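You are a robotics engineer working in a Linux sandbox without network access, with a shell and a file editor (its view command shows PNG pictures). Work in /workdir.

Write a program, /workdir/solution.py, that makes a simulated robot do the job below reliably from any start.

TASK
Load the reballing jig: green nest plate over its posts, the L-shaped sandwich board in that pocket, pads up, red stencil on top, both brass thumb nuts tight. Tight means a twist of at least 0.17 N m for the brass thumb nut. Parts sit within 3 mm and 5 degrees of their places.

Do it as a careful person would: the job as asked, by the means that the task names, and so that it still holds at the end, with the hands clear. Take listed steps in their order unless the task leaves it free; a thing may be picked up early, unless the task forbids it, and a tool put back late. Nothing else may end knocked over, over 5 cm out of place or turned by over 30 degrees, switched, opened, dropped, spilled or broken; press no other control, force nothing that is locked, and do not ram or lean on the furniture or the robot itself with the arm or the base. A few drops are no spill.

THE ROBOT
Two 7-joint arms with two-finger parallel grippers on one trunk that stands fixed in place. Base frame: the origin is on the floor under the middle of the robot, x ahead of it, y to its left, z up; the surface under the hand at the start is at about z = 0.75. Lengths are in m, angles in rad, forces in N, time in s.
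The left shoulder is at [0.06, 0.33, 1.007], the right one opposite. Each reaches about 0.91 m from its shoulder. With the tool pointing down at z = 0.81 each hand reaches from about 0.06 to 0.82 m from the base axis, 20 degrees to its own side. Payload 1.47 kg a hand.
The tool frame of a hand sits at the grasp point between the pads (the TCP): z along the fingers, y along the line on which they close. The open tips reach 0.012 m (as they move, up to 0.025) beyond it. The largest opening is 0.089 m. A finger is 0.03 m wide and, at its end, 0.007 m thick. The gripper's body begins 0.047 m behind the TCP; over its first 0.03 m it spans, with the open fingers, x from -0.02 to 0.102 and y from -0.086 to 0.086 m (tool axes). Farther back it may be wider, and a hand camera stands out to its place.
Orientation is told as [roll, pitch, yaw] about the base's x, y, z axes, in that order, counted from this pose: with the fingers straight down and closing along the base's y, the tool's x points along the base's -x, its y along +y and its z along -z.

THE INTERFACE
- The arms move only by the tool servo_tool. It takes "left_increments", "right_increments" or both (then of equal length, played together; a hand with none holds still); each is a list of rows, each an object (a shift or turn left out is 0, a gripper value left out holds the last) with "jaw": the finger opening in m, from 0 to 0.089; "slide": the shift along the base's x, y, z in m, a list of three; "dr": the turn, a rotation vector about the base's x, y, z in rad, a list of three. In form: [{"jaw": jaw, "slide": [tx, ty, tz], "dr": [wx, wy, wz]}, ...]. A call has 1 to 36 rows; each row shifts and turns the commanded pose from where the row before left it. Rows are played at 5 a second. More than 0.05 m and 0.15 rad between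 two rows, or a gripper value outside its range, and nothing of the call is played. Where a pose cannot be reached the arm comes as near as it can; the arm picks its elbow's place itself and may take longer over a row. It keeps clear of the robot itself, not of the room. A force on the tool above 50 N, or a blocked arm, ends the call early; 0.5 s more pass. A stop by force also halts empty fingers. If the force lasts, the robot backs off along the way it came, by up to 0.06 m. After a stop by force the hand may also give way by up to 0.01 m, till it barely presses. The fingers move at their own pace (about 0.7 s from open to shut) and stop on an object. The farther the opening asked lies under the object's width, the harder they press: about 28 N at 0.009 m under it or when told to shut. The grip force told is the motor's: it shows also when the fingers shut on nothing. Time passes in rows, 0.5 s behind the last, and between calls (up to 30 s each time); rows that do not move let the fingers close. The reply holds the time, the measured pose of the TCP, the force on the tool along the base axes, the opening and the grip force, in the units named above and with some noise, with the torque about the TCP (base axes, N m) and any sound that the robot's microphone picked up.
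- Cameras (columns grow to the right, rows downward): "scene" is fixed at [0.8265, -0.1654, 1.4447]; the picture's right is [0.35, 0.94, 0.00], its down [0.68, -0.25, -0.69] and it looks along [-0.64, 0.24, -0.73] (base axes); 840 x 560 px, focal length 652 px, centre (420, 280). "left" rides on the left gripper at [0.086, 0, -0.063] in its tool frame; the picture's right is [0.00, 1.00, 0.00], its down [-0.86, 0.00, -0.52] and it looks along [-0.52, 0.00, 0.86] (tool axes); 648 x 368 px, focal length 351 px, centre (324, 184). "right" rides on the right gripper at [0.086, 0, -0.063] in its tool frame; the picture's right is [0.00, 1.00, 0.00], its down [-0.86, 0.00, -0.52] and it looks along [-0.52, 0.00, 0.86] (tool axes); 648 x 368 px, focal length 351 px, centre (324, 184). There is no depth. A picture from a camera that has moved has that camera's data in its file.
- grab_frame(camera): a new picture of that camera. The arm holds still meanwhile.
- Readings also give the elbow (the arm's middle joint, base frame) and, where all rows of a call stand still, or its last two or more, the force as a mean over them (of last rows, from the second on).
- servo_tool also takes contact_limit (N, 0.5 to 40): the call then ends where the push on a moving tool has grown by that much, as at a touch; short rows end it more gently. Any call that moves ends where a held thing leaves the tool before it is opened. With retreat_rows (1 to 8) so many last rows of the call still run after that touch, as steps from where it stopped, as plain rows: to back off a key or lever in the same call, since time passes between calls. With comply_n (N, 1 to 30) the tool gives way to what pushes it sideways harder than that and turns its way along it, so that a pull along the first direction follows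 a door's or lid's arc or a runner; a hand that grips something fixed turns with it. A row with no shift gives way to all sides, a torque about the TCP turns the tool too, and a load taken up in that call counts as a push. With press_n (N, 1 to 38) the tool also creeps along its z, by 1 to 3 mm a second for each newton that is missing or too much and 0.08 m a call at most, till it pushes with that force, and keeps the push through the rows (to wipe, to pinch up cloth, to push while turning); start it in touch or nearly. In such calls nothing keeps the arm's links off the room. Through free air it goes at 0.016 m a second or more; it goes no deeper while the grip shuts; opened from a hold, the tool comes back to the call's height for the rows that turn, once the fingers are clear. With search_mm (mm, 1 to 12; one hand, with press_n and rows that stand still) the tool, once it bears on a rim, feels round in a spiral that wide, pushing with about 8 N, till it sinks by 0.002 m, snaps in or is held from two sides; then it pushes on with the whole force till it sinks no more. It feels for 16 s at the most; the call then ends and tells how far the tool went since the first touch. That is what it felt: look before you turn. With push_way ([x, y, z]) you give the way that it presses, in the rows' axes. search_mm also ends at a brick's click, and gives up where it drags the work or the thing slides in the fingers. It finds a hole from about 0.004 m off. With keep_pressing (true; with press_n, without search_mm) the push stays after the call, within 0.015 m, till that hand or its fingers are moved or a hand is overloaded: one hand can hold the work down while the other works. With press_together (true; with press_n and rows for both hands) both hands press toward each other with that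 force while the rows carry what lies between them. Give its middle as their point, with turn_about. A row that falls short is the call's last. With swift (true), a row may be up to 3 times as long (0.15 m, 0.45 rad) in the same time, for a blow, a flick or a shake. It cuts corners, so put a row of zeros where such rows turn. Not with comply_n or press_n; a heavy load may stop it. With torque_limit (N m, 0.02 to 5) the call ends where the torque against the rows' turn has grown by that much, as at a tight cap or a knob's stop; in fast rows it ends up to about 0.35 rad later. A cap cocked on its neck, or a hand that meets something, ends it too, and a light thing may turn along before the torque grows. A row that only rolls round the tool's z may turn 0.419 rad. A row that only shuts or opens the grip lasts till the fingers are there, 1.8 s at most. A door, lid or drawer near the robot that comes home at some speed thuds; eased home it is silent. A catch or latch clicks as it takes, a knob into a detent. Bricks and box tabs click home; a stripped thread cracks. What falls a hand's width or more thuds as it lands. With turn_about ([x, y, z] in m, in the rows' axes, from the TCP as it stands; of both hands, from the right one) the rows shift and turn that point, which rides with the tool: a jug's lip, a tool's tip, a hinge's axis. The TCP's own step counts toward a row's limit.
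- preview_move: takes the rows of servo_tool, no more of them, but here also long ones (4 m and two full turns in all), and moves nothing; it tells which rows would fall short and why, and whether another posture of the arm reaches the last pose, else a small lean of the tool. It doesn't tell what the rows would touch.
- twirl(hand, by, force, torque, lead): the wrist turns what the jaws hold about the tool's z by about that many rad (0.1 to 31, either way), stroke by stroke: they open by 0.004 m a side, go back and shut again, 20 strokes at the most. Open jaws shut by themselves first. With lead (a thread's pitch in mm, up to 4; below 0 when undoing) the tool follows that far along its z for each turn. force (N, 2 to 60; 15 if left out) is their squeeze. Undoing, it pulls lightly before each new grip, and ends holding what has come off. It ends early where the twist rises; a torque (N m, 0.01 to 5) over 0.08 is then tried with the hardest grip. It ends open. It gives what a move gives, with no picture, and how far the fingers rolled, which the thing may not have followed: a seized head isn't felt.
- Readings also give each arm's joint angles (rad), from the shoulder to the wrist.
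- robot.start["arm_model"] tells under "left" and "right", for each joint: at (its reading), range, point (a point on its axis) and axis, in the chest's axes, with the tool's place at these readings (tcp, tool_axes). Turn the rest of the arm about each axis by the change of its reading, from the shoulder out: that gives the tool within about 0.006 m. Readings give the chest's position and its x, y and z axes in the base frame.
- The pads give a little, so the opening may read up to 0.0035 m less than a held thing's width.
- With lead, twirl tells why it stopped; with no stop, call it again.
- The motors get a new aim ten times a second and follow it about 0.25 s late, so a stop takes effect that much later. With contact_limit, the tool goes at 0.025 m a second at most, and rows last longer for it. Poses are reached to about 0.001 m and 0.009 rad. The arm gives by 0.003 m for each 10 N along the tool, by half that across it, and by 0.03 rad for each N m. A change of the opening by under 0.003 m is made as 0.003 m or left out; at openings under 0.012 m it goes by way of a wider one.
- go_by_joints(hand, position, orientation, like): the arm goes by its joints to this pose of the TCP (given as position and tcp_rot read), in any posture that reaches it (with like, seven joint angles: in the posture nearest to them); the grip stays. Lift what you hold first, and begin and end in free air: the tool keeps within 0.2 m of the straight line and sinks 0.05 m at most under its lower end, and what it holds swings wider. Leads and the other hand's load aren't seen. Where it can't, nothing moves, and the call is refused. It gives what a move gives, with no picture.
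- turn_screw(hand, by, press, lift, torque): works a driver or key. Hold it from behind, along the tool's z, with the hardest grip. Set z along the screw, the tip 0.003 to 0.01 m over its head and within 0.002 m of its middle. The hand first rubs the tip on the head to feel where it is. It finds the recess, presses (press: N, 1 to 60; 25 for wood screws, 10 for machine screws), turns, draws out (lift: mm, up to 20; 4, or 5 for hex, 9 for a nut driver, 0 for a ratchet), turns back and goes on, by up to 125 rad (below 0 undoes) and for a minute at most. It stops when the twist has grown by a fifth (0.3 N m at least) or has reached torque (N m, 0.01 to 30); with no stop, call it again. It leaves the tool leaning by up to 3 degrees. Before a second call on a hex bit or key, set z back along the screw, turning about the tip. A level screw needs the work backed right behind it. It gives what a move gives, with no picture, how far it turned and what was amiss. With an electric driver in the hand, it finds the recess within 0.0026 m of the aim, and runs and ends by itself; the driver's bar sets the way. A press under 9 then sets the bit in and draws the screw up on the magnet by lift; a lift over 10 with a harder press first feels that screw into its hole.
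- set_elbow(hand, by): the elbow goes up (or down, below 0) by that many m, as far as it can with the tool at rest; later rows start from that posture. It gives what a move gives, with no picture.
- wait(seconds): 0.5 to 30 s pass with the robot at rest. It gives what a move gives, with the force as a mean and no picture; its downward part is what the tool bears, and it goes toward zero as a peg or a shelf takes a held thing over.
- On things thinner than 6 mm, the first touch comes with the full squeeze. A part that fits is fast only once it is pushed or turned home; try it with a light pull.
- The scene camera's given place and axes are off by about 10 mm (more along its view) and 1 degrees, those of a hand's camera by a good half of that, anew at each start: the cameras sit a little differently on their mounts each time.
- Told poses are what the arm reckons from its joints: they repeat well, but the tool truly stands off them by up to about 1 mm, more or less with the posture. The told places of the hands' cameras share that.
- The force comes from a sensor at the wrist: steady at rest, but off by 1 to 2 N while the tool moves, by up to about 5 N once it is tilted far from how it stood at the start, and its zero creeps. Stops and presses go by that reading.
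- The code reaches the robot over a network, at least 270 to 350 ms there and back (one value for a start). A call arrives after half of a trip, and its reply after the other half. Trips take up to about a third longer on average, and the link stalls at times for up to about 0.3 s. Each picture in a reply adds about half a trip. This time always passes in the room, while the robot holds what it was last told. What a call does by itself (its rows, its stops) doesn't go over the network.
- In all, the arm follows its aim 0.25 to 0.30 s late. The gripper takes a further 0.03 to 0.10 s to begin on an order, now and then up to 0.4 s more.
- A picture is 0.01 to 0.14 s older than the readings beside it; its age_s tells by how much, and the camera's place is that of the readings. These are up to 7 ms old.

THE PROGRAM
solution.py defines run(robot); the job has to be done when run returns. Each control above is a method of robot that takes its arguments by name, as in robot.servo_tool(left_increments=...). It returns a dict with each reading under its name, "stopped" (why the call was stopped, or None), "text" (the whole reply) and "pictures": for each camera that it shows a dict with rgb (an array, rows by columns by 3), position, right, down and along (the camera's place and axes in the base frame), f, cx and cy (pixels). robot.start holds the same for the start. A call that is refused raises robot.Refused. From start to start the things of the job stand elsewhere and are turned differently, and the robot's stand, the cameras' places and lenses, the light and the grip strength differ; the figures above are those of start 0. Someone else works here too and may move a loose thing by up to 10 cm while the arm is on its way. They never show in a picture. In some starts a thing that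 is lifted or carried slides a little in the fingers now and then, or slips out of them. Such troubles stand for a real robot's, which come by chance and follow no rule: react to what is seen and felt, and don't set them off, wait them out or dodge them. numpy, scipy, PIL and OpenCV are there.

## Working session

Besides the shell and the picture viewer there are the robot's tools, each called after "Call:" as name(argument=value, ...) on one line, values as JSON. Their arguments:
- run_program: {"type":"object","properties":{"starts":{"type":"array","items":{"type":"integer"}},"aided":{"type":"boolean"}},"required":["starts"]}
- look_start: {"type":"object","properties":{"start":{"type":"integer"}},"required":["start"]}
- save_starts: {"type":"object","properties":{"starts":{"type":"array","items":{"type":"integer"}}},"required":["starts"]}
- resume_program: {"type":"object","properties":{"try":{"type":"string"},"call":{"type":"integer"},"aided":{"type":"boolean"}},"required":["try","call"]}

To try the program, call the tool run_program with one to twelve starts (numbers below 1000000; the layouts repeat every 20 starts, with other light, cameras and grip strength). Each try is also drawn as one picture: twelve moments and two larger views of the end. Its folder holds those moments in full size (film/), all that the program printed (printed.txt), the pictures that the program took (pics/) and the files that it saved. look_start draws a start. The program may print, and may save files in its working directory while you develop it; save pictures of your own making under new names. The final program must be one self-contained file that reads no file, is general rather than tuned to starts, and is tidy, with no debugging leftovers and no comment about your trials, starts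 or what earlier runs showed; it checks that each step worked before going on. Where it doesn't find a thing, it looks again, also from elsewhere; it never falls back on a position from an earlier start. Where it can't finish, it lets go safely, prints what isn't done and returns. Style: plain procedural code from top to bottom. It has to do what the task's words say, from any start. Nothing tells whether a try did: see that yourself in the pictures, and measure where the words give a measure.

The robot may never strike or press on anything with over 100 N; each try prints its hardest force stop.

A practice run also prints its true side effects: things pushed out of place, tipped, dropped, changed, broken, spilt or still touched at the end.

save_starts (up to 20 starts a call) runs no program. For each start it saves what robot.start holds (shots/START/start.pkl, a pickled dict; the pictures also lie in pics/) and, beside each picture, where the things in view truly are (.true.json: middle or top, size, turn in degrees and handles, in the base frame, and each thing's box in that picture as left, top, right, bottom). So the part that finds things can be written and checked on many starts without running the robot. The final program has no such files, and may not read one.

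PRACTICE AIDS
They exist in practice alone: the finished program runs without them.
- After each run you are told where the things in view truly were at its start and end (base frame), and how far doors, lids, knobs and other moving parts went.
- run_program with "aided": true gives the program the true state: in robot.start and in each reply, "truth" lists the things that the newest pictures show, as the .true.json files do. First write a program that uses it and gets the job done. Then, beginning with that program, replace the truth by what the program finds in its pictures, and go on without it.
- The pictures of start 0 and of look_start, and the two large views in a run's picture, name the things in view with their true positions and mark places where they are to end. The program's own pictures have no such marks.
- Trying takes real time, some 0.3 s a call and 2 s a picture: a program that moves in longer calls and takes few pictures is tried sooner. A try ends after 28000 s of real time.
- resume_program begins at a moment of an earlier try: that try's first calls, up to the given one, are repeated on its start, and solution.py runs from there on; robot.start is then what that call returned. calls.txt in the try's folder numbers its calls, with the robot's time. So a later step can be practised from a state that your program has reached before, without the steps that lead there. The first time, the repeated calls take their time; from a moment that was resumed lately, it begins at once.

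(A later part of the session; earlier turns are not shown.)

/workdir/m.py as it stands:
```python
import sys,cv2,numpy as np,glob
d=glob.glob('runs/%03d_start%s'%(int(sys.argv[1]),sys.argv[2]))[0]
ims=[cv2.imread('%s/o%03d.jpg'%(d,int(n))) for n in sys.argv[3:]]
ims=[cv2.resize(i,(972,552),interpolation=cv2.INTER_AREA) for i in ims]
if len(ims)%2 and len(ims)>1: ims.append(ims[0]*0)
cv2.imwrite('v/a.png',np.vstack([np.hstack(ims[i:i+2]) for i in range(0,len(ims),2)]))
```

```bash
cd /workdir && cat > d.sh <<'E'
#!/bin/bash
# what followed each drop
for d in runs/$(printf %03d $1)_start${2:-*}; do echo "== $d"; grep -v -E '^   \. ' $d/debug.txt | grep -A${3:-4} -E "slipped" | grep -v -E "^--|slipped|measure jig|vote" | cut -c1-150; done
E
chmod +x d.sh; ./d.sh 20
```

```text
== runs/020_start1001
[143] #5 measure nest left [389.5 145.8 750. ] [ -0.     0.   177.35] share 1.00 | [-15.4  13.8  -0. ] [   0.      0.   -169.24]
[146] #6 measure nest left [389.7 145.8 750. ] [ -0.     0.   177.23] share 1.00 | [-0.3 -0.1 -0. ] [ 0.    0.   -0.12]
[249] #20 measure board left [481.1 174.7 749.8] [ -0.06  -0.4  -58.7 ] share 0.70 | [ 8.2  0.6 -0.2] [  -0.56   -0.22 -178.27]
[252] #21 measure board left [481.  174.4 749.8] [ -0.1    0.16 -58.93] share 0.79 | [ 0.1 -0.4 -0.2] [-0.16  0.08 -0.23]
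[258] #22 measure nest left [465.3  19.1 768. ] [ 0.    0.   90.04] share 0.91 | [-0.6  1.3 -0. ] [0.   0.   0.45]
[261] #23 measure board left [481.4 175.2 750. ] [  0.37  -0.36 -59.02] share 0.71 | [-0.5  0.6 -0. ] [ 0.48 -0.13 -0.09]
[288] #25 measure board left [485.3 166.  752.1] [  1.64  -4.07 121.73] share 0.04 | [-0.6  0.3  2.1] [-2.25 -2.82  0.77]
      TRUE [0.48, 0.175, 0.752] yaw 122.0 tilt 0 [0.75, 0.755]
[291] #26 measure board left [480.1 174.7 749.9] [ -0.11  -0.04 -58.14] share 0.85 | [ 9.6  0.3 -0.1] [  -0.13    0.11 -179.15]
[294] #27 measure board left [480.3 174.  751.2] [ -0.07  -0.7  -58.19] share 0.55 | [ 0.6 -0.2  1.2] [ 0.27 -0.62 -0.06]
[411] #42 measure stencil left [465.7  18.8 788.7] [-8.84  8.17 89.95] share 0.97 | [-0.  -1.1 38.7] [  16.9     0.75 -178.37]
      TRUE [0.465, 0.021, 0.792] yaw -90.0 tilt 11 [0.779, 0.806]
[414] #43 measure stencil left [465.5  19.1 788.5] [-8.56  8.27 89.77] share 0.97 | [ 0.4  0.2 -0.2] [ 0.26 -0.12 -0.16]
      TRUE [0.465, 0.021, 0.792] yaw -90.0 tilt 11 [0.779, 0.806]
[542] #57 measure nut left [330.5  42.3 750. ] [ -0.     0.   154.47] share 0.75 | [-58.3  20.9  -0. ] [ -0.     0.   154.47]
      TRUE [0.328, 0.044, 0.757] yaw 32.0 tilt 180 [0.75, 0.764]
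[548] #58 measure nut left [330.6  43.2 748.3] [  0.66 -12.23   0.  ] share 1.00 | [ 0.1  0.9 -1.7] [  0.66 -12.23   0.  ]
      TRUE [0.328, 0.044, 0.757] yaw 32.0 tilt 180 [0.75, 0.764]
[746] #75 measure nut left [384.3  41.3 750. ] [  0.   -0.  136.6] share 0.80 | [-16.8 -20.4   0. ] [  0.   -0.  136.6]
[750] #76 measure stencil left [465.6  18.8 779. ] [ 0.   -0.   89.85] share 1.00 | [0.1 0.2 0. ] [ 0. -0.  0.]
[754] #77 measure nut left [384.5  41.2 750. ] [ 0. -0. -0.] share 0.60 | [ 0.2 -0.1 -0. ] [ 0. -0. -0.]
[756] #78 measure nut left [384.3  40.8 750. ] [ 0. -0. -0.] share 1.00 | [ 0.  -0.5 -0. ] [ 0. -0. -0.]
[1028] #94 measure nut right [410.8 -98.3 750. ] [ 0.   -0.   51.37] share 0.90 | [-17.1 -24.   -0. ] [ 0.   -0.   51.37]
[1039] #95 measure stencil left [465.2  20.7 779. ] [ 0.   -0.   89.66] share 1.00 | [ 0.2 -0.3  0. ] [-0. -0.  0.]
[1050] #96 measure nut right [411.  -98.1 750. ] [ 0.  0. -0.] share 0.88 | [ 0.2  0.2 -0. ] [ 0.  0. -0.]
[1055] #97 measure nut right [411.1 -98.1 750. ] [ 0. -0.  0.] share 0.94 | [ 0.  -0.1 -0. ] [ 0. -0.  0.]
[1081] #100 measure nut right [464.  -17.4 790.6] [  0.72   0.67 176.75] share 0.73 | [-2.1  0.1 40.6] [  0.72   0.67 176.75]
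[1084] #101 measure nut right [463.9 -18.8 790.8] [-0.91 -0.47  0.  ] share 0.86 | [-0.  -1.4  0.1] [-0.49 -0.95 -0.  ]
[1089] #102 measure stencil right [466.8  21.  779. ] [ 0.    0.   89.46] share 1.00 | [-0.2 -0.2  0. ] [ 0.   -0.    0.04]
[1145] twirl 13.003 6 None
== runs/020_start1002
[128] #5 measure nest left [475.5 177.2 750. ] [-0.   -0.   70.07] share 0.88 | [60.2  9.8  0. ] [-0.   -0.   -7.22]
[134] #6 measure nest left [475.4 176.9 750. ] [-0.    0.   69.93] share 1.00 | [-0.3  0.   0. ] [ 0.    0.   -0.15]
== runs/020_start1003
[134] #5 measure nest left [430.8 155.  750. ] [   0.     -0.   -115.78] share 0.98 | [0.6 0.4 0. ] [  -0.     -0.   -179.89]
[137] #6 measure nest left [430.5 155.1 750. ] [  -0.     -0.   -115.85] share 1.00 | [ 0.  -0.3  0. ] [ 0.   -0.   -0.07]
[231] #20 measure board left [248.5 -14.3 748.1] [ -0.4   -1.4  117.67] share 0.72 | [-6.2  1.9 -1.9] [-1.15 -0.38  6.46]
[235] #21 measure nest left [415.9  20.2 768. ] [ 0.   -0.   90.07] share 0.98 | [-1.3  0.7  0. ] [-0.   -0.   -0.03]
[238] #22 measure board left [248.6 -13.8 747.6] [  0.07  -0.95 117.65] share 0.71 | [ 1.3 -0.  -2.4] [-0.65 -0.46 -0.02]
[243] #23 measure board left [249.1 -14.6 750. ] [ -0.15  -0.24 117.81] share 0.93 | [ 0.2 -0.   0. ] [-0.24  0.01  0.16]
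[267] #24 measure board left [335.4   6.4 747.6] [ -0.37  -1.49 105.56] share 0.74 | [-11.6  47.7  -2.4] [-1.17 -0.63  9.89]
[270] #25 measure board left [335.7   5.9 748.8] [ -0.05  -0.71 105.6 ] share 0.83 | [ 0.6 -0.1 -1.2] [-0.51 -0.34  0.04]
[274] #26 measure nest left [416.2  20.  768. ] [ 0. -0. 90.] share 1.00 | [-0.2 -0.3  0. ] [ 0.   -0.   -0.08]
[277] #27 measure board left [335.6   6.9 747.1] [  0.7   -1.74 105.64] share 0.65 | [ 1.6 -0.1 -2.9] [-0.83 -1.39  0.04]
[670] #61 measure nut right [ 428.3 -201.5  750. ] [ 0.   -0.   49.35] share 0.76 | [ -7.8 -72.9  -0. ] [ 0.   -0.   49.35]
      TRUE [0.427, -0.205, 0.757] yaw 142.0 tilt 180 [0.75, 0.764]
[676] #62 measure nut right [ 426.9 -201.8  747.4] [ 7.54 -8.52 90.08] share 0.99 | [-1.4 -0.3 -2.6] [ 7.54 -8.52 90.08]
      TRUE [0.427, -0.205, 0.757] yaw 142.0 tilt 180 [0.75, 0.764]
[709] #65 measure nut right [ 427.8 -204.4  750. ] [-0. -0. -0.] share 0.82 | [ 2.3 -3.5 -0. ] [-0. -0. -0.]
      TRUE [0.426, -0.205, 0.757] yaw 142.0 tilt 180 [0.75, 0.764]
[720] #66 measure stencil left [416.9  20.4 779. ] [ 0.    0.   90.38] share 1.00 | [-0.8 -1.1  0. ] [ 0.   -0.   -0.14]
[730] #67 measure nut right [ 426.3 -202.2  750. ] [-0.  0. -0.] share 0.86 | [-1.5  2.2 -0. ] [-0.  0. -0.]
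[3939] #179 measure nut right [424.8 -27.  780.5] [ -1.3  -15.06 100.39] share 0.93 | [11.9 -0.3 30.5] [ -1.3  -15.06 100.39]
      TRUE [0.424, -0.027, 0.794] yaw 56.0 tilt 180 [0.787, 0.801]
[3941] #180 measure nut right [426.6 -23.  787.4] [10.28 -7.41  0.95] share 0.82 | [2.9 5.  5.8] [ 0.91  1.93 -0.  ]
      TRUE [0.424, -0.027, 0.794] yaw 56.0 tilt 180 [0.787, 0.801]
== runs/020_start1004
[168] #10 measure nest right [460.6  -4.7 758.5] [-21.45   0.11   1.1 ] share 0.92 | [ 0.3 -4.6  8.5] [ -4.26 -30.87 163.31]
      TRUE [0.462, -0.003, 0.765] yaw -179.0 tilt 21 [0.75, 0.78]
[171] #11 measure nest right [461.2  -5.2 760.2] [-20.85  -0.63   0.91] share 1.00 | [ 0.6 -1.1  1.4] [ 0.59 -0.69 -0.33]
      TRUE [0.462, -0.003, 0.765] yaw -179.0 tilt 21 [0.75, 0.78]
[307] #20 measure nest left [454.1  20.2 750. ] [ -0.    -0.   -16.05] share 1.00 | [-33.4   3.2   0. ] [  0.    -0.   162.55]
[310] #21 measure nest left [454.3  20.2 750. ] [ -0.    -0.   -16.15] share 1.00 | [ 0.2  0.  -0. ] [-0.  -0.  -0.1]
[358] #26 measure nest right [419.2   8.4 750. ] [   0.     -0.   -158.99] share 0.61 | [ -1.8 -49.8  -0. ] [  0.     0.   -34.09]
[363] #27 measure nest right [418.9   8.5 750. ] [   0.      0.   -159.08] share 1.00 | [ 0.2 -0.3  0. ] [ 0.    0.   -0.08]
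[559] #46 measure board right [ 479.  -167.9  753.6] [-11.32  10.48  78.99] share 0.74 | [62.4 15.3  3.6] [-21.67  -2.   174.25]
      TRUE [0.48, -0.166, 0.757] yaw -101.0 tilt 13 [0.75, 0.765]
[565] #47 measure board right [ 479.2 -167.2  755. ] [-10.16  10.47  78.86] share 0.85 | [ 0.4 -0.1  1.5] [ 0.83 -0.68 -0.09]
      TRUE [0.48, -0.166, 0.757] yaw -101.0 tilt 13 [0.75, 0.765]
[600] #50 measure board right [ 407.6 -250.4  749.5] [-0.45 -1.23 69.26] share 0.75 | [ 27.  -14.1  -0.5] [ -1.07  -0.62 -10.26]
[609] #51 measure nest right [462.3 -76.4 768. ] [ 0.   -0.   88.25] share 1.00 | [ 2.9  2.  -0. ] [-0.   -0.   -1.76]
[613] #52 measure board right [ 407.1 -251.9  748.1] [-0.56  0.65 69.62] share 0.77 | [-1.5  0.1 -1.9] [-0.08  0.8   0.37]
[618] #53 measure board right [ 407.1 -251.2  750.3] [-0.11  0.04 69.66] share 0.93 | [-0.2  0.3  0.3] [-0.06  0.09  0.04]
[846] #81 measure stencil right [ 413.7 -195.3  750. ] [ -0.   -0.  169.9] share 1.00 | [ 1.   0.1 -0. ] [ -0.    -0.   179.98]
[848] #82 measure stencil right [ 412.9 -195.3  750. ] [  0.    -0.   169.96] share 0.79 | [ 0.8  0.2 -0. ] [-0.   -0.    0.06]
[852] #83 measure nest right [462.2 -76.6 768. ] [ 0.   -0.   88.23] share 1.00 | [-0.1  0.7 -0. ] [-0.   -0.   -0.28]
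[866] #84 measure stencil left [ 413.7 -195.   750. ] [ -0.    -0.   170.16] share 0.83 | [-0.7 -0.4  0. ] [-0.   0.   0.2]
[953] #93 measure nut right [455.  -62.7 778.4] [ -1.07  -1.68 174.57] share 0.83 | [-31.9  -5.5  28.4] [ -1.07  -1.68 174.57]
[956] #94 measure nut right [455.2 -63.3 778.7] [0.65 3.02 0.03] share 0.85 | [ 0.2 -0.6  0.2] [-0.42  3.77  0.  ]
[968] #95 measure nut left [456.2 -59.1 779.8] [ 5.9   2.73 -0.12] share 0.74 | [1.  4.2 1.1] [ 5.25 -0.29  0.  ]
[970] #96 measure nut left [455.7 -60.5 781.3] [5.12 1.95 0.12] share 0.89 | [-0.5 -1.3  1.6] [-0.79 -0.77 -0.  ]
[1000] #97 measure nut right [457.  -63.2 778.7] [-0.25  4.11 71.41] share 0.88 | [-0.2 -1.3 28.7] [-0.25  4.11 71.41]
[1004] #98 measure nut right [458.4 -63.6 785.6] [ 5.52  0.07 -0.09] share 0.80 | [ 1.  -0.8  6.9] [ 7.95 -2.92  0.  ]
[1018] #99 measure nut left [459.1 -63.3 782.4] [ 1.35 -1.46 -0.07] share 0.87 | [ 0.7 -0.  -3.2] [-4.17 -1.53  0.  ]
[1031] reached {'place': (0, 0, 1.3089969389957472, 0.024), 'side': 0, 'lean': -0.12, 'play': 0.012, 'margin': 0.004} -0.0003 0.0002 [ -0.4   0.  -34.
[1104] #105 measure nut right [401.2 -63.9 750. ] [ 0.   -0.   16.15] share 0.94 | [-27.2  -3.   -0. ] [ 0.   -0.   16.15]
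[1106] #106 measure stencil right [462.5 -76.4 779. ] [ 0.  -0.  88.4] share 1.00 | [-0.   0.1  0. ] [-0.   -0.    0.01]
[1118] #107 measure nut left [401.4 -61.4 764. ] [ -2.07 -30.16  67.47] share 0.75 | [ 0.2  2.4 14. ] [ -2.07 -30.16  67.47]
[1132] #108 measure nut right [401.4 -63.9 750. ] [0.   0.   6.41] share 0.94 | [ -6.   -5.4 -11.7] [-12.3   25.68   2.81]
[1179] #112 measure nut right [412.6 -62.9 750. ] [-0. -0. -0.] share 0.80 | [-0.  -1.1 -0. ] [-0. -0. -0.]
[1183] #113 measure stencil right [462.3 -76.2 779. ] [ 0.  -0.  88.4] share 1.00 | [ 0. -0.  0.] [-0.   -0.   -0.02]
[1193] #114 measure nut left [412.9 -62.9 750. ] [ 0. -0.  0.] share 0.77 | [ 0.4 -0.  -0. ] [ 0. -0.  0.]
[1203] #115 measure nut right [412.5 -63.4 750. ] [ 0.  0. -0.] share 0.87 | [-0.4 -0.5 -0. ] [ 0.  0. -0.]
```

```bash
cd /workdir && grep -H "left the tool" runs/020*/debug.txt | cut -c1-170; grep -v -E '^   \. ' runs/020_start1004/debug.txt | sed -n '/#93 /,$p' | grep -v -E "measure (jig|stencil)|vote" | cut -c1-190 | head -90
```

```text
runs/020_start1003/debug.txt:   . 3923.8 move_aside>take>rise l [412.  -27.1 846.6] rot [-0.03 -0.36  0.25] F [ 0.  -0.4  0.7] w 0.0097 g 0 stopped in row 4 (left hand): 
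runs/020_start1004/debug.txt:   . 156.3 bring_over>travel>move l [463.1 -10.2 838.8] rot [ 0.    0.   -2.88] F [-0.1 -0.1 -0.1] w 0.0448 g 0 stopped in row 23 (left hand)
runs/020_start1004/debug.txt:   . 351.9 bring_over>travel>move r [460.8 -22.1 837. ] rot [-0.   -0.   -2.18] F [-0.1 -0.1 -0.2] w 0.0448 g 0 stopped in row 16 (right hand
runs/020_start1004/debug.txt:   . 988.1 move_aside>take>rise l [458.4 -62.7 847. ] rot [ 0.05 -0.    1.31] F [-0.7  0.8  0.2] w 0.0144 g 0 stopped in row 4 (left hand): t
runs/020_start1004/debug.txt:   . 1092.8 bring_over>travel>move l [429.  -62.1 840.1] rot [ 0.01 -0.    1.93] F [-0.7  1.   0. ] w 0.0136 g 0 stopped in row 4 (left hand)
runs/020_start1004/debug.txt:   . 1262.2 take>grasp>set_opening l [404.  -65.1 789.4] rot [0.01 0.36 3.14] F [-1.6  1.4  3.5] w 0.0152 g 0 stopped in row 1 (left hand): t
[953] #93 measure nut right [455.  -62.7 778.4] [ -1.07  -1.68 174.57] share 0.83 | [-31.9  -5.5  28.4] [ -1.07  -1.68 174.57]
[956] #94 measure nut right [455.2 -63.3 778.7] [0.65 3.02 0.03] share 0.85 | [ 0.2 -0.6  0.2] [-0.42  3.77  0.  ]
[968] #95 measure nut left [456.2 -59.1 779.8] [ 5.9   2.73 -0.12] share 0.74 | [1.  4.2 1.1] [ 5.25 -0.29  0.  ]
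[970] #96 measure nut left [455.7 -60.5 781.3] [5.12 1.95 0.12] share 0.89 | [-0.5 -1.3  1.6] [-0.79 -0.77 -0.  ]
[984] reached {'place': (0, 0, 1.3089969389957472, 0.024), 'side': 0, 'lean': 0, 'play': 0.012, 'margin': 0.004} -0.0 -0.0002 [  0.5   0.  -34. ] [  2.91  -3.79 -74.96]
The nut 1 has slipped out of the fingers.
[1000] #97 measure nut right [457.  -63.2 778.7] [-0.25  4.11 71.41] share 0.88 | [-0.2 -1.3 28.7] [-0.25  4.11 71.41]
[1004] #98 measure nut right [458.4 -63.6 785.6] [ 5.52  0.07 -0.09] share 0.80 | [ 1.  -0.8  6.9] [ 7.95 -2.92  0.  ]
[1018] #99 measure nut left [459.1 -63.3 782.4] [ 1.35 -1.46 -0.07] share 0.87 | [ 0.7 -0.  -3.2] [-4.17 -1.53  0.  ]
[1031] reached {'place': (0, 0, 1.3089969389957472, 0.024), 'side': 0, 'lean': -0.12, 'play': 0.012, 'margin': 0.004} -0.0003 0.0002 [ -0.4   0.  -34.1] [ -3.4    4.43 -74.95]
[1058] #100 measure nut right [383.4 -63.9 750. ] [-0. -0. -0.] share 0.93 | [-1.   0.3 -0. ] [-0. -0. -0.]
[1071] #102 measure nut left [384.  -62.8 750. ] [-0. -0. -0.] share 0.60 | [0.6 1.2 0. ] [-0. -0. -0.]
[1074] #103 measure nut left [383.8 -63.  750. ] [-0. -0. -0.] share 0.94 | [ 0.4  0.9 -0. ] [-0. -0. -0.]
[1079] #104 measure nut left [384.1 -62.9 750. ] [-0. -0.  0.] share 0.99 | [ 0.3  0.1 -0. ] [-0. -0.  0.]
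[1086] touch 0.0002 [-0.7, 1.1, 0.5]
[1087] reached {'place': (0, 0, 1.5707963267948966, 0.024), 'side': 0, 'lean': 0, 'play': 0.012, 'margin': 0.004} -0.0001 0.0001 [  0.1   0.  -31. ] [  0.   0. -90.]
The nut 1 has slipped out of the fingers.
[1104] #105 measure nut right [401.2 -63.9 750. ] [ 0.   -0.   16.15] share 0.94 | [-27.2  -3.   -0. ] [ 0.   -0.   16.15]
[1118] #107 measure nut left [401.4 -61.4 764. ] [ -2.07 -30.16  67.47] share 0.75 | [ 0.2  2.4 14. ] [ -2.07 -30.16  67.47]
[1132] #108 measure nut right [401.4 -63.9 750. ] [0.   0.   6.41] share 0.94 | [ -6.   -5.4 -11.7] [-12.3   25.68   2.81]
[1145] #110 measure nut left [403.8 -63.1 750. ] [ 0. -0.  0.] share 0.63 | [2.4 0.8 0. ] [ 0. -0.  0.]
[1150] #111 measure nut left [399.9 -63.7 754.6] [-0.56 -4.2   0.  ] share 0.86 | [-3.8 -0.7  4.6] [-0.56 -4.2   0.  ]
[1159] reached {'place': (0, 0, 0.0, 0.024), 'side': 0, 'lean': 0, 'play': 0.012, 'margin': 0.004} -0.0004 0.0001 [  0.9  -0.  -31. ] [ 0.  -4.2 -0. ]
TEST DROP nut 1 at [412.6 -61.7 843.8] [-0.51  0.49 21.77]
The nut 1 has slipped out of the fingers.
[1179] #112 measure nut right [412.6 -62.9 750. ] [-0. -0. -0.] share 0.80 | [-0.  -1.1 -0. ] [-0. -0. -0.]
[1193] #114 measure nut left [412.9 -62.9 750. ] [ 0. -0.  0.] share 0.77 | [ 0.4 -0.  -0. ] [ 0. -0.  0.]
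[1203] #115 measure nut right [412.5 -63.4 750. ] [ 0.  0. -0.] share 0.87 | [-0.4 -0.5 -0. ] [ 0.  0. -0.]
[1216] #117 measure nut left [412.7 -62.6 750. ] [ 0. -0. -0.] share 0.79 | [ 0.2  0.8 -0. ] [ 0. -0. -0.]
[1221] #118 measure nut left [413.  -62.5 750. ] [ 0.  0. -0.] share 0.86 | [0.3 0.1 0. ] [ 0.  0. -0.]
[1232] #119 measure nut right [412.5 -62.8 750. ] [-0. -0.  0.] share 0.83 | [-0.5 -0.3 -0. ] [-0. -0.  0.]
[1245] #121 measure nut left [412.7 -62.6 750. ] [ 0. -0. -0.] share 0.79 | [ 0.2  0.2 -0. ] [ 0. -0. -0.]
[1250] #122 measure nut left [412.9 -62.3 750. ] [-0.  0. -0.] share 0.86 | [0.2 0.3 0. ] [-0.  0. -0.]
[1260] reached {'place': (0, 0, 0.0, 0.024), 'side': 3.141592653589793, 'lean': 0.36, 'play': 0.006, 'margin': 0.001} -0.0009 -0.0003 [  5.5   0.  -38.8] [  32.23   -0.   -177.09]
The fingers didn't get hold of the nut 1.
[1276] #123 measure nut right [412.1 -69.2 750. ] [-0. -0. -0.] share 0.79 | [-0.8 -6.8 -0. ] [-0. -0. -0.]
      TRUE [0.414, -0.068, 0.759] yaw 117.0 tilt 18 [0.748, 0.77]
[1292] #125 measure nut left [412.9 -68.1 759.4] [  1.81 -17.22  -0.  ] share 0.82 | [0.8 1.1 9.4] [  1.81 -17.22  -0.  ]
      TRUE [0.414, -0.068, 0.759] yaw 117.0 tilt 18 [0.748, 0.77]
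[1296] #126 measure nut left [415.1 -67.6 756.1] [  4.13 -24.56  -0.04] share 0.93 | [ 1.1  0.4 -3.8] [ 2.31 -7.34  0.  ]
      TRUE [0.414, -0.068, 0.759] yaw 117.0 tilt 18 [0.748, 0.77]
[1308] reached {'place': (0, 0, 0.0, 0.024), 'side': 0, 'lean': -0.36, 'play': 0.012, 'margin': 0.004} 0.0013 0.0005 [ -2.1   0.  -37.7] [ 0.   -3.91 -0.  ]
The fingers didn't get hold of the nut 1.
[1326] #127 measure nut right [413.3 -67.6 750. ] [ 0.   -0.    0.07] share 0.74 | [-4.1 -0.5 -4.8] [-4.29 24.53  0.93]
[1333] #129 measure nut right [413.7 -68.1 750. ] [-0. -0. -0.] share 0.88 | [ 0.3 -0.5 -0. ] [-0. -0. -0.]
[1339] #131 measure nut right [413.3 -67.6 750. ] [-0. -0.  0.] share 0.80 | [-0.4  0.4 -0. ] [-0. -0.  0.]
[1344] #133 measure nut right [413.3 -67.9 750. ] [-0.   -0.   87.48] share 0.83 | [-0.  -0.3 -0. ] [-0.   -0.   87.48]
[1350] #135 measure nut right [413.4 -67.2 750. ] [ 0. -0. -0.] share 0.77 | [ 0.1  0.7 -0. ] [ 0. -0. -0.]
[1356] #137 measure nut right [413.7 -68.1 750. ] [ 0.  0. -0.] share 0.89 | [ 0.3 -0.8 -0. ] [ 0.  0. -0.]
[1362] #139 measure nut right [413.5 -67.6 750. ] [-0. -0.  0.] share 0.76 | [-0.2  0.5 -0. ] [-0. -0.  0.]
[1367] #141 measure nut right [413.3 -67.7 750. ] [-0.   -0.   88.54] share 0.85 | [-0.2 -0.1 -0. ] [-0.   -0.   88.54]
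[1373] #143 measure nut right [413.5 -67.5 750. ] [-0. -0. -0.] share 0.75 | [ 0.3  0.2 -0. ] [-0. -0. -0.]
[1380] #145 measure nut right [413.6 -67.7 750. ] [-0.   -0.   87.84] share 0.89 | [ 0.1 -0.2 -0. ] [-0.   -0.   87.84]
[1386] #147 measure nut right [413.4 -68.  750. ] [-0. -0.  0.] share 0.80 | [-0.3 -0.3 -0. ] [-0. -0.  0.]
[1391] #149 measure nut right [413.5 -67.7 750. ] [-0. -0.  0.] share 0.86 | [ 0.1  0.3 -0. ] [-0. -0.  0.]
[1396] #151 measure nut right [413.6 -67.6 750. ] [-0.   -0.   75.77] share 0.75 | [ 0.1  0.2 -0. ] [-0.   -0.   75.77]
[1403] #153 measure nut right [413.6 -67.9 750. ] [ 0.   -0.   87.76] share 0.90 | [-0.  -0.3 -0. ] [ 0.   -0.   87.76]
[1409] #155 measure nut right [413.2 -67.6 750. ] [-0. -0.  0.] share 0.77 | [-0.4  0.3 -0. ] [-0. -0.  0.]
Stopped: I can't get the nut 1 into its place
Not done: nut 1, nut 2
camera left [-4.6  0.1 -8.6] [ 0.07 -0.46 -0.18] [-0.0007  0.0007  0.0014]
camera right [4.4 8.9 2. ] [ 0.08 -0.23  0.07] [-0.0005  0.0006 -0.0004]
```

```bash
cd /workdir && grep -v -E '^   \. ' runs/020_start1003/debug.txt | sed -n '/#67 /,$p' | grep -v -E "measure (jig|stencil)|vote" | cut -c1-170 | head -48; echo;  grep -v -E '^   \. ' runs/020_start1001/debug.txt | sed -n '/#57 /,/#76 /p' | grep -v -E "measure (jig|stencil)|vote" | cut -c1-150
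```

```text
[730] #67 measure nut right [ 426.3 -202.2  750. ] [-0.  0. -0.] share 0.86 | [-1.5  2.2 -0. ] [-0.  0. -0.]
      TRUE [0.426, -0.205, 0.757] yaw 142.0 tilt 180 [0.75, 0.764]
[735] #68 measure nut right [ 425.9 -201.4  750. ] [  0.    -0.   106.15] share 0.81 | [-0.4  0.8 -0. ] [  0.    -0.   106.15]
      TRUE [0.426, -0.205, 0.757] yaw 142.0 tilt 180 [0.75, 0.764]
[742] touch 0.0002 [0.3, -0.8, 0.2]
[743] reached {'place': (0, 0, 1.832595714594046, 0.024), 'side': 3.141592653589793, 'lean': 0, 'play': 0.012, 'margin': 0.004} 0.0004 -0.0006 [ -0.4   0.  -29. ] [ 0.  0
[750] #69 in hand nut 2 right [438.4  -0.  807.6] [  0.12  -0.04 -63.88] share 0.69 | [  1.4   0.1 -31.9] [ 0.  0. 75.]
      TRUE [0.438, -0.001, 0.818] yaw 78.0 tilt 179 [0.811, 0.825]
[759] #71 in hand nut 2 right [415.2 -17.8 800.3] [  0.12  -0.04 -63.83] share 0.70 | [  2.5   0.  -32.9] [ 0.  0. 75.]
      TRUE [0.415, -0.018, 0.811] yaw 78.0 tilt 179 [0.804, 0.818]
[763] lowered nut 2 -0.005
[763] #74 nut height nut 2 right [414.7 -18.4 787.9] [-0.   -0.   90.51] share 0.65 | [-0.   1.1 -4.9] [-0. -0. -0.]
      TRUE [0.415, -0.019, 0.799] yaw 78.0 tilt 179 [0.792, 0.806]
[821] twirl 13.003 6 None
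[877] twirl 13.003 6 None
[934] twirl 13.003 6 None
[988] twirl 13.003 6 None
[1041] twirl 13.003 6 None
[1094] twirl 13.003 6 None
[1146] twirl 13.003 6 None
[1198] twirl 13.003 6 None
The nut 2 doesn't sit right.
[1221] #84 measure nut right [416.6 -22.1 779.2] [7.69 1.22 0.  ] share 0.81 | [ 0.8 -3.7 -7.8] [7.69 1.22 0.  ]
      TRUE [0.416, -0.021, 0.794] yaw 83.0 tilt 180 [0.787, 0.801]
[1278] twirl 13.003 6 None
[1330] twirl 13.003 6 None
[1386] twirl 13.003 6 None
[1439] twirl 13.003 6 None
[1495] twirl 13.003 6 None
[1546] twirl 13.003 6 None
[1599] twirl 13.003 6 None
[1654] twirl 13.003 6 None
The nut 2 doesn't sit right.
[1677] #94 measure nut right [412.8 -23.6 773.7] [ 8.26 -9.1  -0.62] share 0.82 | [-3.7 -2.2 -5.3] [  0.59 -10.32  -0.  ]
      TRUE [0.419, -0.023, 0.794] yaw 90.0 tilt 180 [0.787, 0.801]
[1681] #95 measure nut right [419.3 -22.  782.2] [  1.83 -14.14  97.76] share 0.86 | [7.7 2.8 7.1] [ 3.55 -0.31 98.49]
      TRUE [0.419, -0.023, 0.794] yaw 90.0 tilt 180 [0.787, 0.801]
[1693] #96 measure nut left [436.1 -22.9 753.7] [ 4.73 -1.98  0.8 ] share 0.45 | [ 13.2  -6.4 -29.7] [-5.68  5.08 -0.  ]
      TRUE [0.419, -0.023, 0.794] yaw 90.0 tilt 180 [0.787, 0.801]
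[1696] #97 measure nut left [420.8 -20.9 787.4] [ 15.93 -19.85  -0.16] share 0.77 | [2.2 1.9 4.7] [  5.42 -12.88  -0.  ]
      TRUE [0.419, -0.023, 0.794] yaw 90.0 tilt 180 [0.787, 0.801]
[1699] #98 measure nut left [421.  -20.2 783.6] [11.5  -7.67 -1.94] share 0.61 | [-1.2 -0.4 -3.7] [-5.1  11.74 -0.  ]
      TRUE [0.419, -0.023, 0.794] yaw 90.0 tilt 180 [0.787, 0.801]
[1712] reached {'place': (0, 0, 0.2617993877991494, 0.024), 'side': 0, 'lean': -0.36, 'play': 0.012, 'margin': 0.004} 0.0003 0.0007 [ -2.9   0.  -37.5] [ -1.33  10.07 -14
[1742] #99 measure nut right [418.1 -76.2 747.7] [-3.41 -8.38  0.  ] share 0.94 | [-2.3  0.1 -2.3] [-3.41 -8.38  0.  ]
      TRUE [0.416, -0.076, 0.757] yaw -153.0 tilt 180 [0.75, 0.764]
[1749] #100 measure nut right [415.7 -74.9 750. ] [ 0.  0. -0.] share 0.83 | [-2.   1.1  2.7] [ 3.43  8.38 -0.25]
      TRUE [0.416, -0.076, 0.757] yaw -153.0 tilt 180 [0.75, 0.764]

[542] #57 measure nut left [330.5  42.3 750. ] [ -0.     0.   154.47] share 0.75 | [-58.3  20.9  -0. ] [ -0.     0.   154.47]
      TRUE [0.328, 0.044, 0.757] yaw 32.0 tilt 180 [0.75, 0.764]
[548] #58 measure nut left [330.6  43.2 748.3] [  0.66 -12.23   0.  ] share 1.00 | [ 0.1  0.9 -1.7] [  0.66 -12.23   0.  ]
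      TRUE [0.328, 0.044, 0.757] yaw 32.0 tilt 180 [0.75, 0.764]
[559] #59 measure nut right [331.1  44.  750. ] [-0. -0.  0.] share 0.79 | [0.8 0.8 1.5] [-0.67 12.23  0.07]
      TRUE [0.328, 0.044, 0.757] yaw 32.0 tilt 180 [0.75, 0.764]
[565] #60 measure nut right [332.2  43.  750. ] [ -0.     0.   171.93] share 0.52 | [ 1.1 -1.  -0. ] [ -0.     0.   171.93]
      TRUE [0.328, 0.044, 0.757] yaw 32.0 tilt 180 [0.75, 0.764]
[569] #61 measure nut right [331.1  44.  750. ] [ 0.   -0.    1.91] share 0.76 | [-0. -0. -0.] [ 0.   -0.    1.91]
      TRUE [0.328, 0.044, 0.757] yaw 32.0 tilt 180 [0.75, 0.764]
[590] #63 measure nut right [331.1  43.5 750. ] [ -0.     0.   164.49] share 0.76 | [-0.  -0.4 -0. ] [ -0.     0.   164.49]
      TRUE [0.328, 0.044, 0.757] yaw 32.0 tilt 180 [0.75, 0.764]
[596] #64 measure nut right [331.8  42.8 750. ] [-0. -0. -0.] share 0.50 | [ 0.7 -0.7 -0. ] [-0. -0. -0.]
      TRUE [0.328, 0.044, 0.757] yaw 32.0 tilt 180 [0.75, 0.764]
[602] #65 measure nut right [328.9  45.8 747.4] [12.17 -7.97 95.33] share 1.00 | [-2.3  2.3 -2.6] [12.17 -7.97 95.33]
      TRUE [0.328, 0.044, 0.757] yaw 32.0 tilt 180 [0.75, 0.764]
[618] #66 measure nut left [328.6  42.2 750. ] [-0.   -0.   -0.59] share 0.81 | [-0.5 -3.   3.4] [-12.48  -3.36  -0.37]
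      TRUE [0.328, 0.044, 0.757] yaw 32.0 tilt 180 [0.75, 0.764]
[633] #67 measure nut right [330.7  43.2 747.4] [ -3.83 -13.77   0.  ] share 0.69 | [ 2.1  1.1 -2.6] [ -3.83 -13.77   0.  ]
      TRUE [0.328, 0.044, 0.757] yaw 32.0 tilt 180 [0.75, 0.764]
[642] reached {'place': (0, 0, 2.8797932657906435, 0.024), 'side': 0, 'lean': 0, 'play': 0.012, 'margin': 0.004} -0.0002 0.0003 [ -1.5   0.  -31.8] [ 
[663] #68 measure nut right [329.   46.5 747.6] [ 6.   -5.91 -0.  ] share 0.90 | [ 1.6  2.4 -2.4] [ 6.   -5.91 -0.  ]
[666] #69 measure nut right [329.5  45.6 750. ] [ 0. -0. -0.] share 0.82 | [ 0.7 -0.6  2.4] [-6.02  5.89  0.31]
[673] #70 measure nut right [330.3  43.8 750. ] [ -0.     0.   149.67] share 0.52 | [ 0.8 -1.8 -0. ] [ -0.     0.   149.67]
[679] #71 measure nut right [328.4  46.6 750. ] [ 0.   -0.   71.03] share 0.80 | [-1.2  1.  -0. ] [ 0.   -0.   71.03]
[705] #73 measure nut right [329.2  44.7 750. ] [-0. -0. -0.] share 0.69 | [ 0.8 -1.9 -0. ] [-0. -0. -0.]
[710] #74 measure nut right [331.1  44.3 748.8] [ -3.57 -14.23   0.  ] share 0.64 | [ 1.9 -0.4 -1.2] [ -3.57 -14.23   0.  ]
[722] reached {'place': (0, 0, 2.8797932657906435, 0.024), 'side': 0, 'lean': 0, 'play': 0.012, 'margin': 0.004} -0.0005 -0.0007 [ -1.3   0.  -29.3] [
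TEST DROP nut 1 at [401.1  61.7 842.8] [  -9.88   -0.74 -168.25]
The nut 1 has slipped out of the fingers.
[746] #75 measure nut left [384.3  41.3 750. ] [  0.   -0.  136.6] share 0.80 | [-16.8 -20.4   0. ] [  0.   -0.  136.6]
```

```bash
cd /workdir && nproc; for d in runs/019* runs/020*; do echo $d $(stat -c %y $d/o001.jpg | cut -c12-19) $(stat -c %y $d/debug.txt | cut -c12-19) $(ls $d/pics | wc -l) $(ls -l --time-style=+%T $d/pics | sed -n 2p | awk '{print $6}'); done; python m.py 20 1003 61 62 67 69 179 180
```

```text
2
runs/019_start28 23:51:21 00:03:29 140 00:00:00
runs/019_start30 23:51:20 00:03:52 118 00:00:00
runs/019_start39 23:51:25 00:04:57 148 00:00:00
runs/020_start1001 00:07:58 00:28:23 216 00:00:00
runs/020_start1002 00:07:58 00:21:29 132 00:00:00
runs/020_start1003 00:08:03 02:22:40 480 00:00:00
runs/020_start1004 00:07:54 00:24:19 324 00:00:00
```

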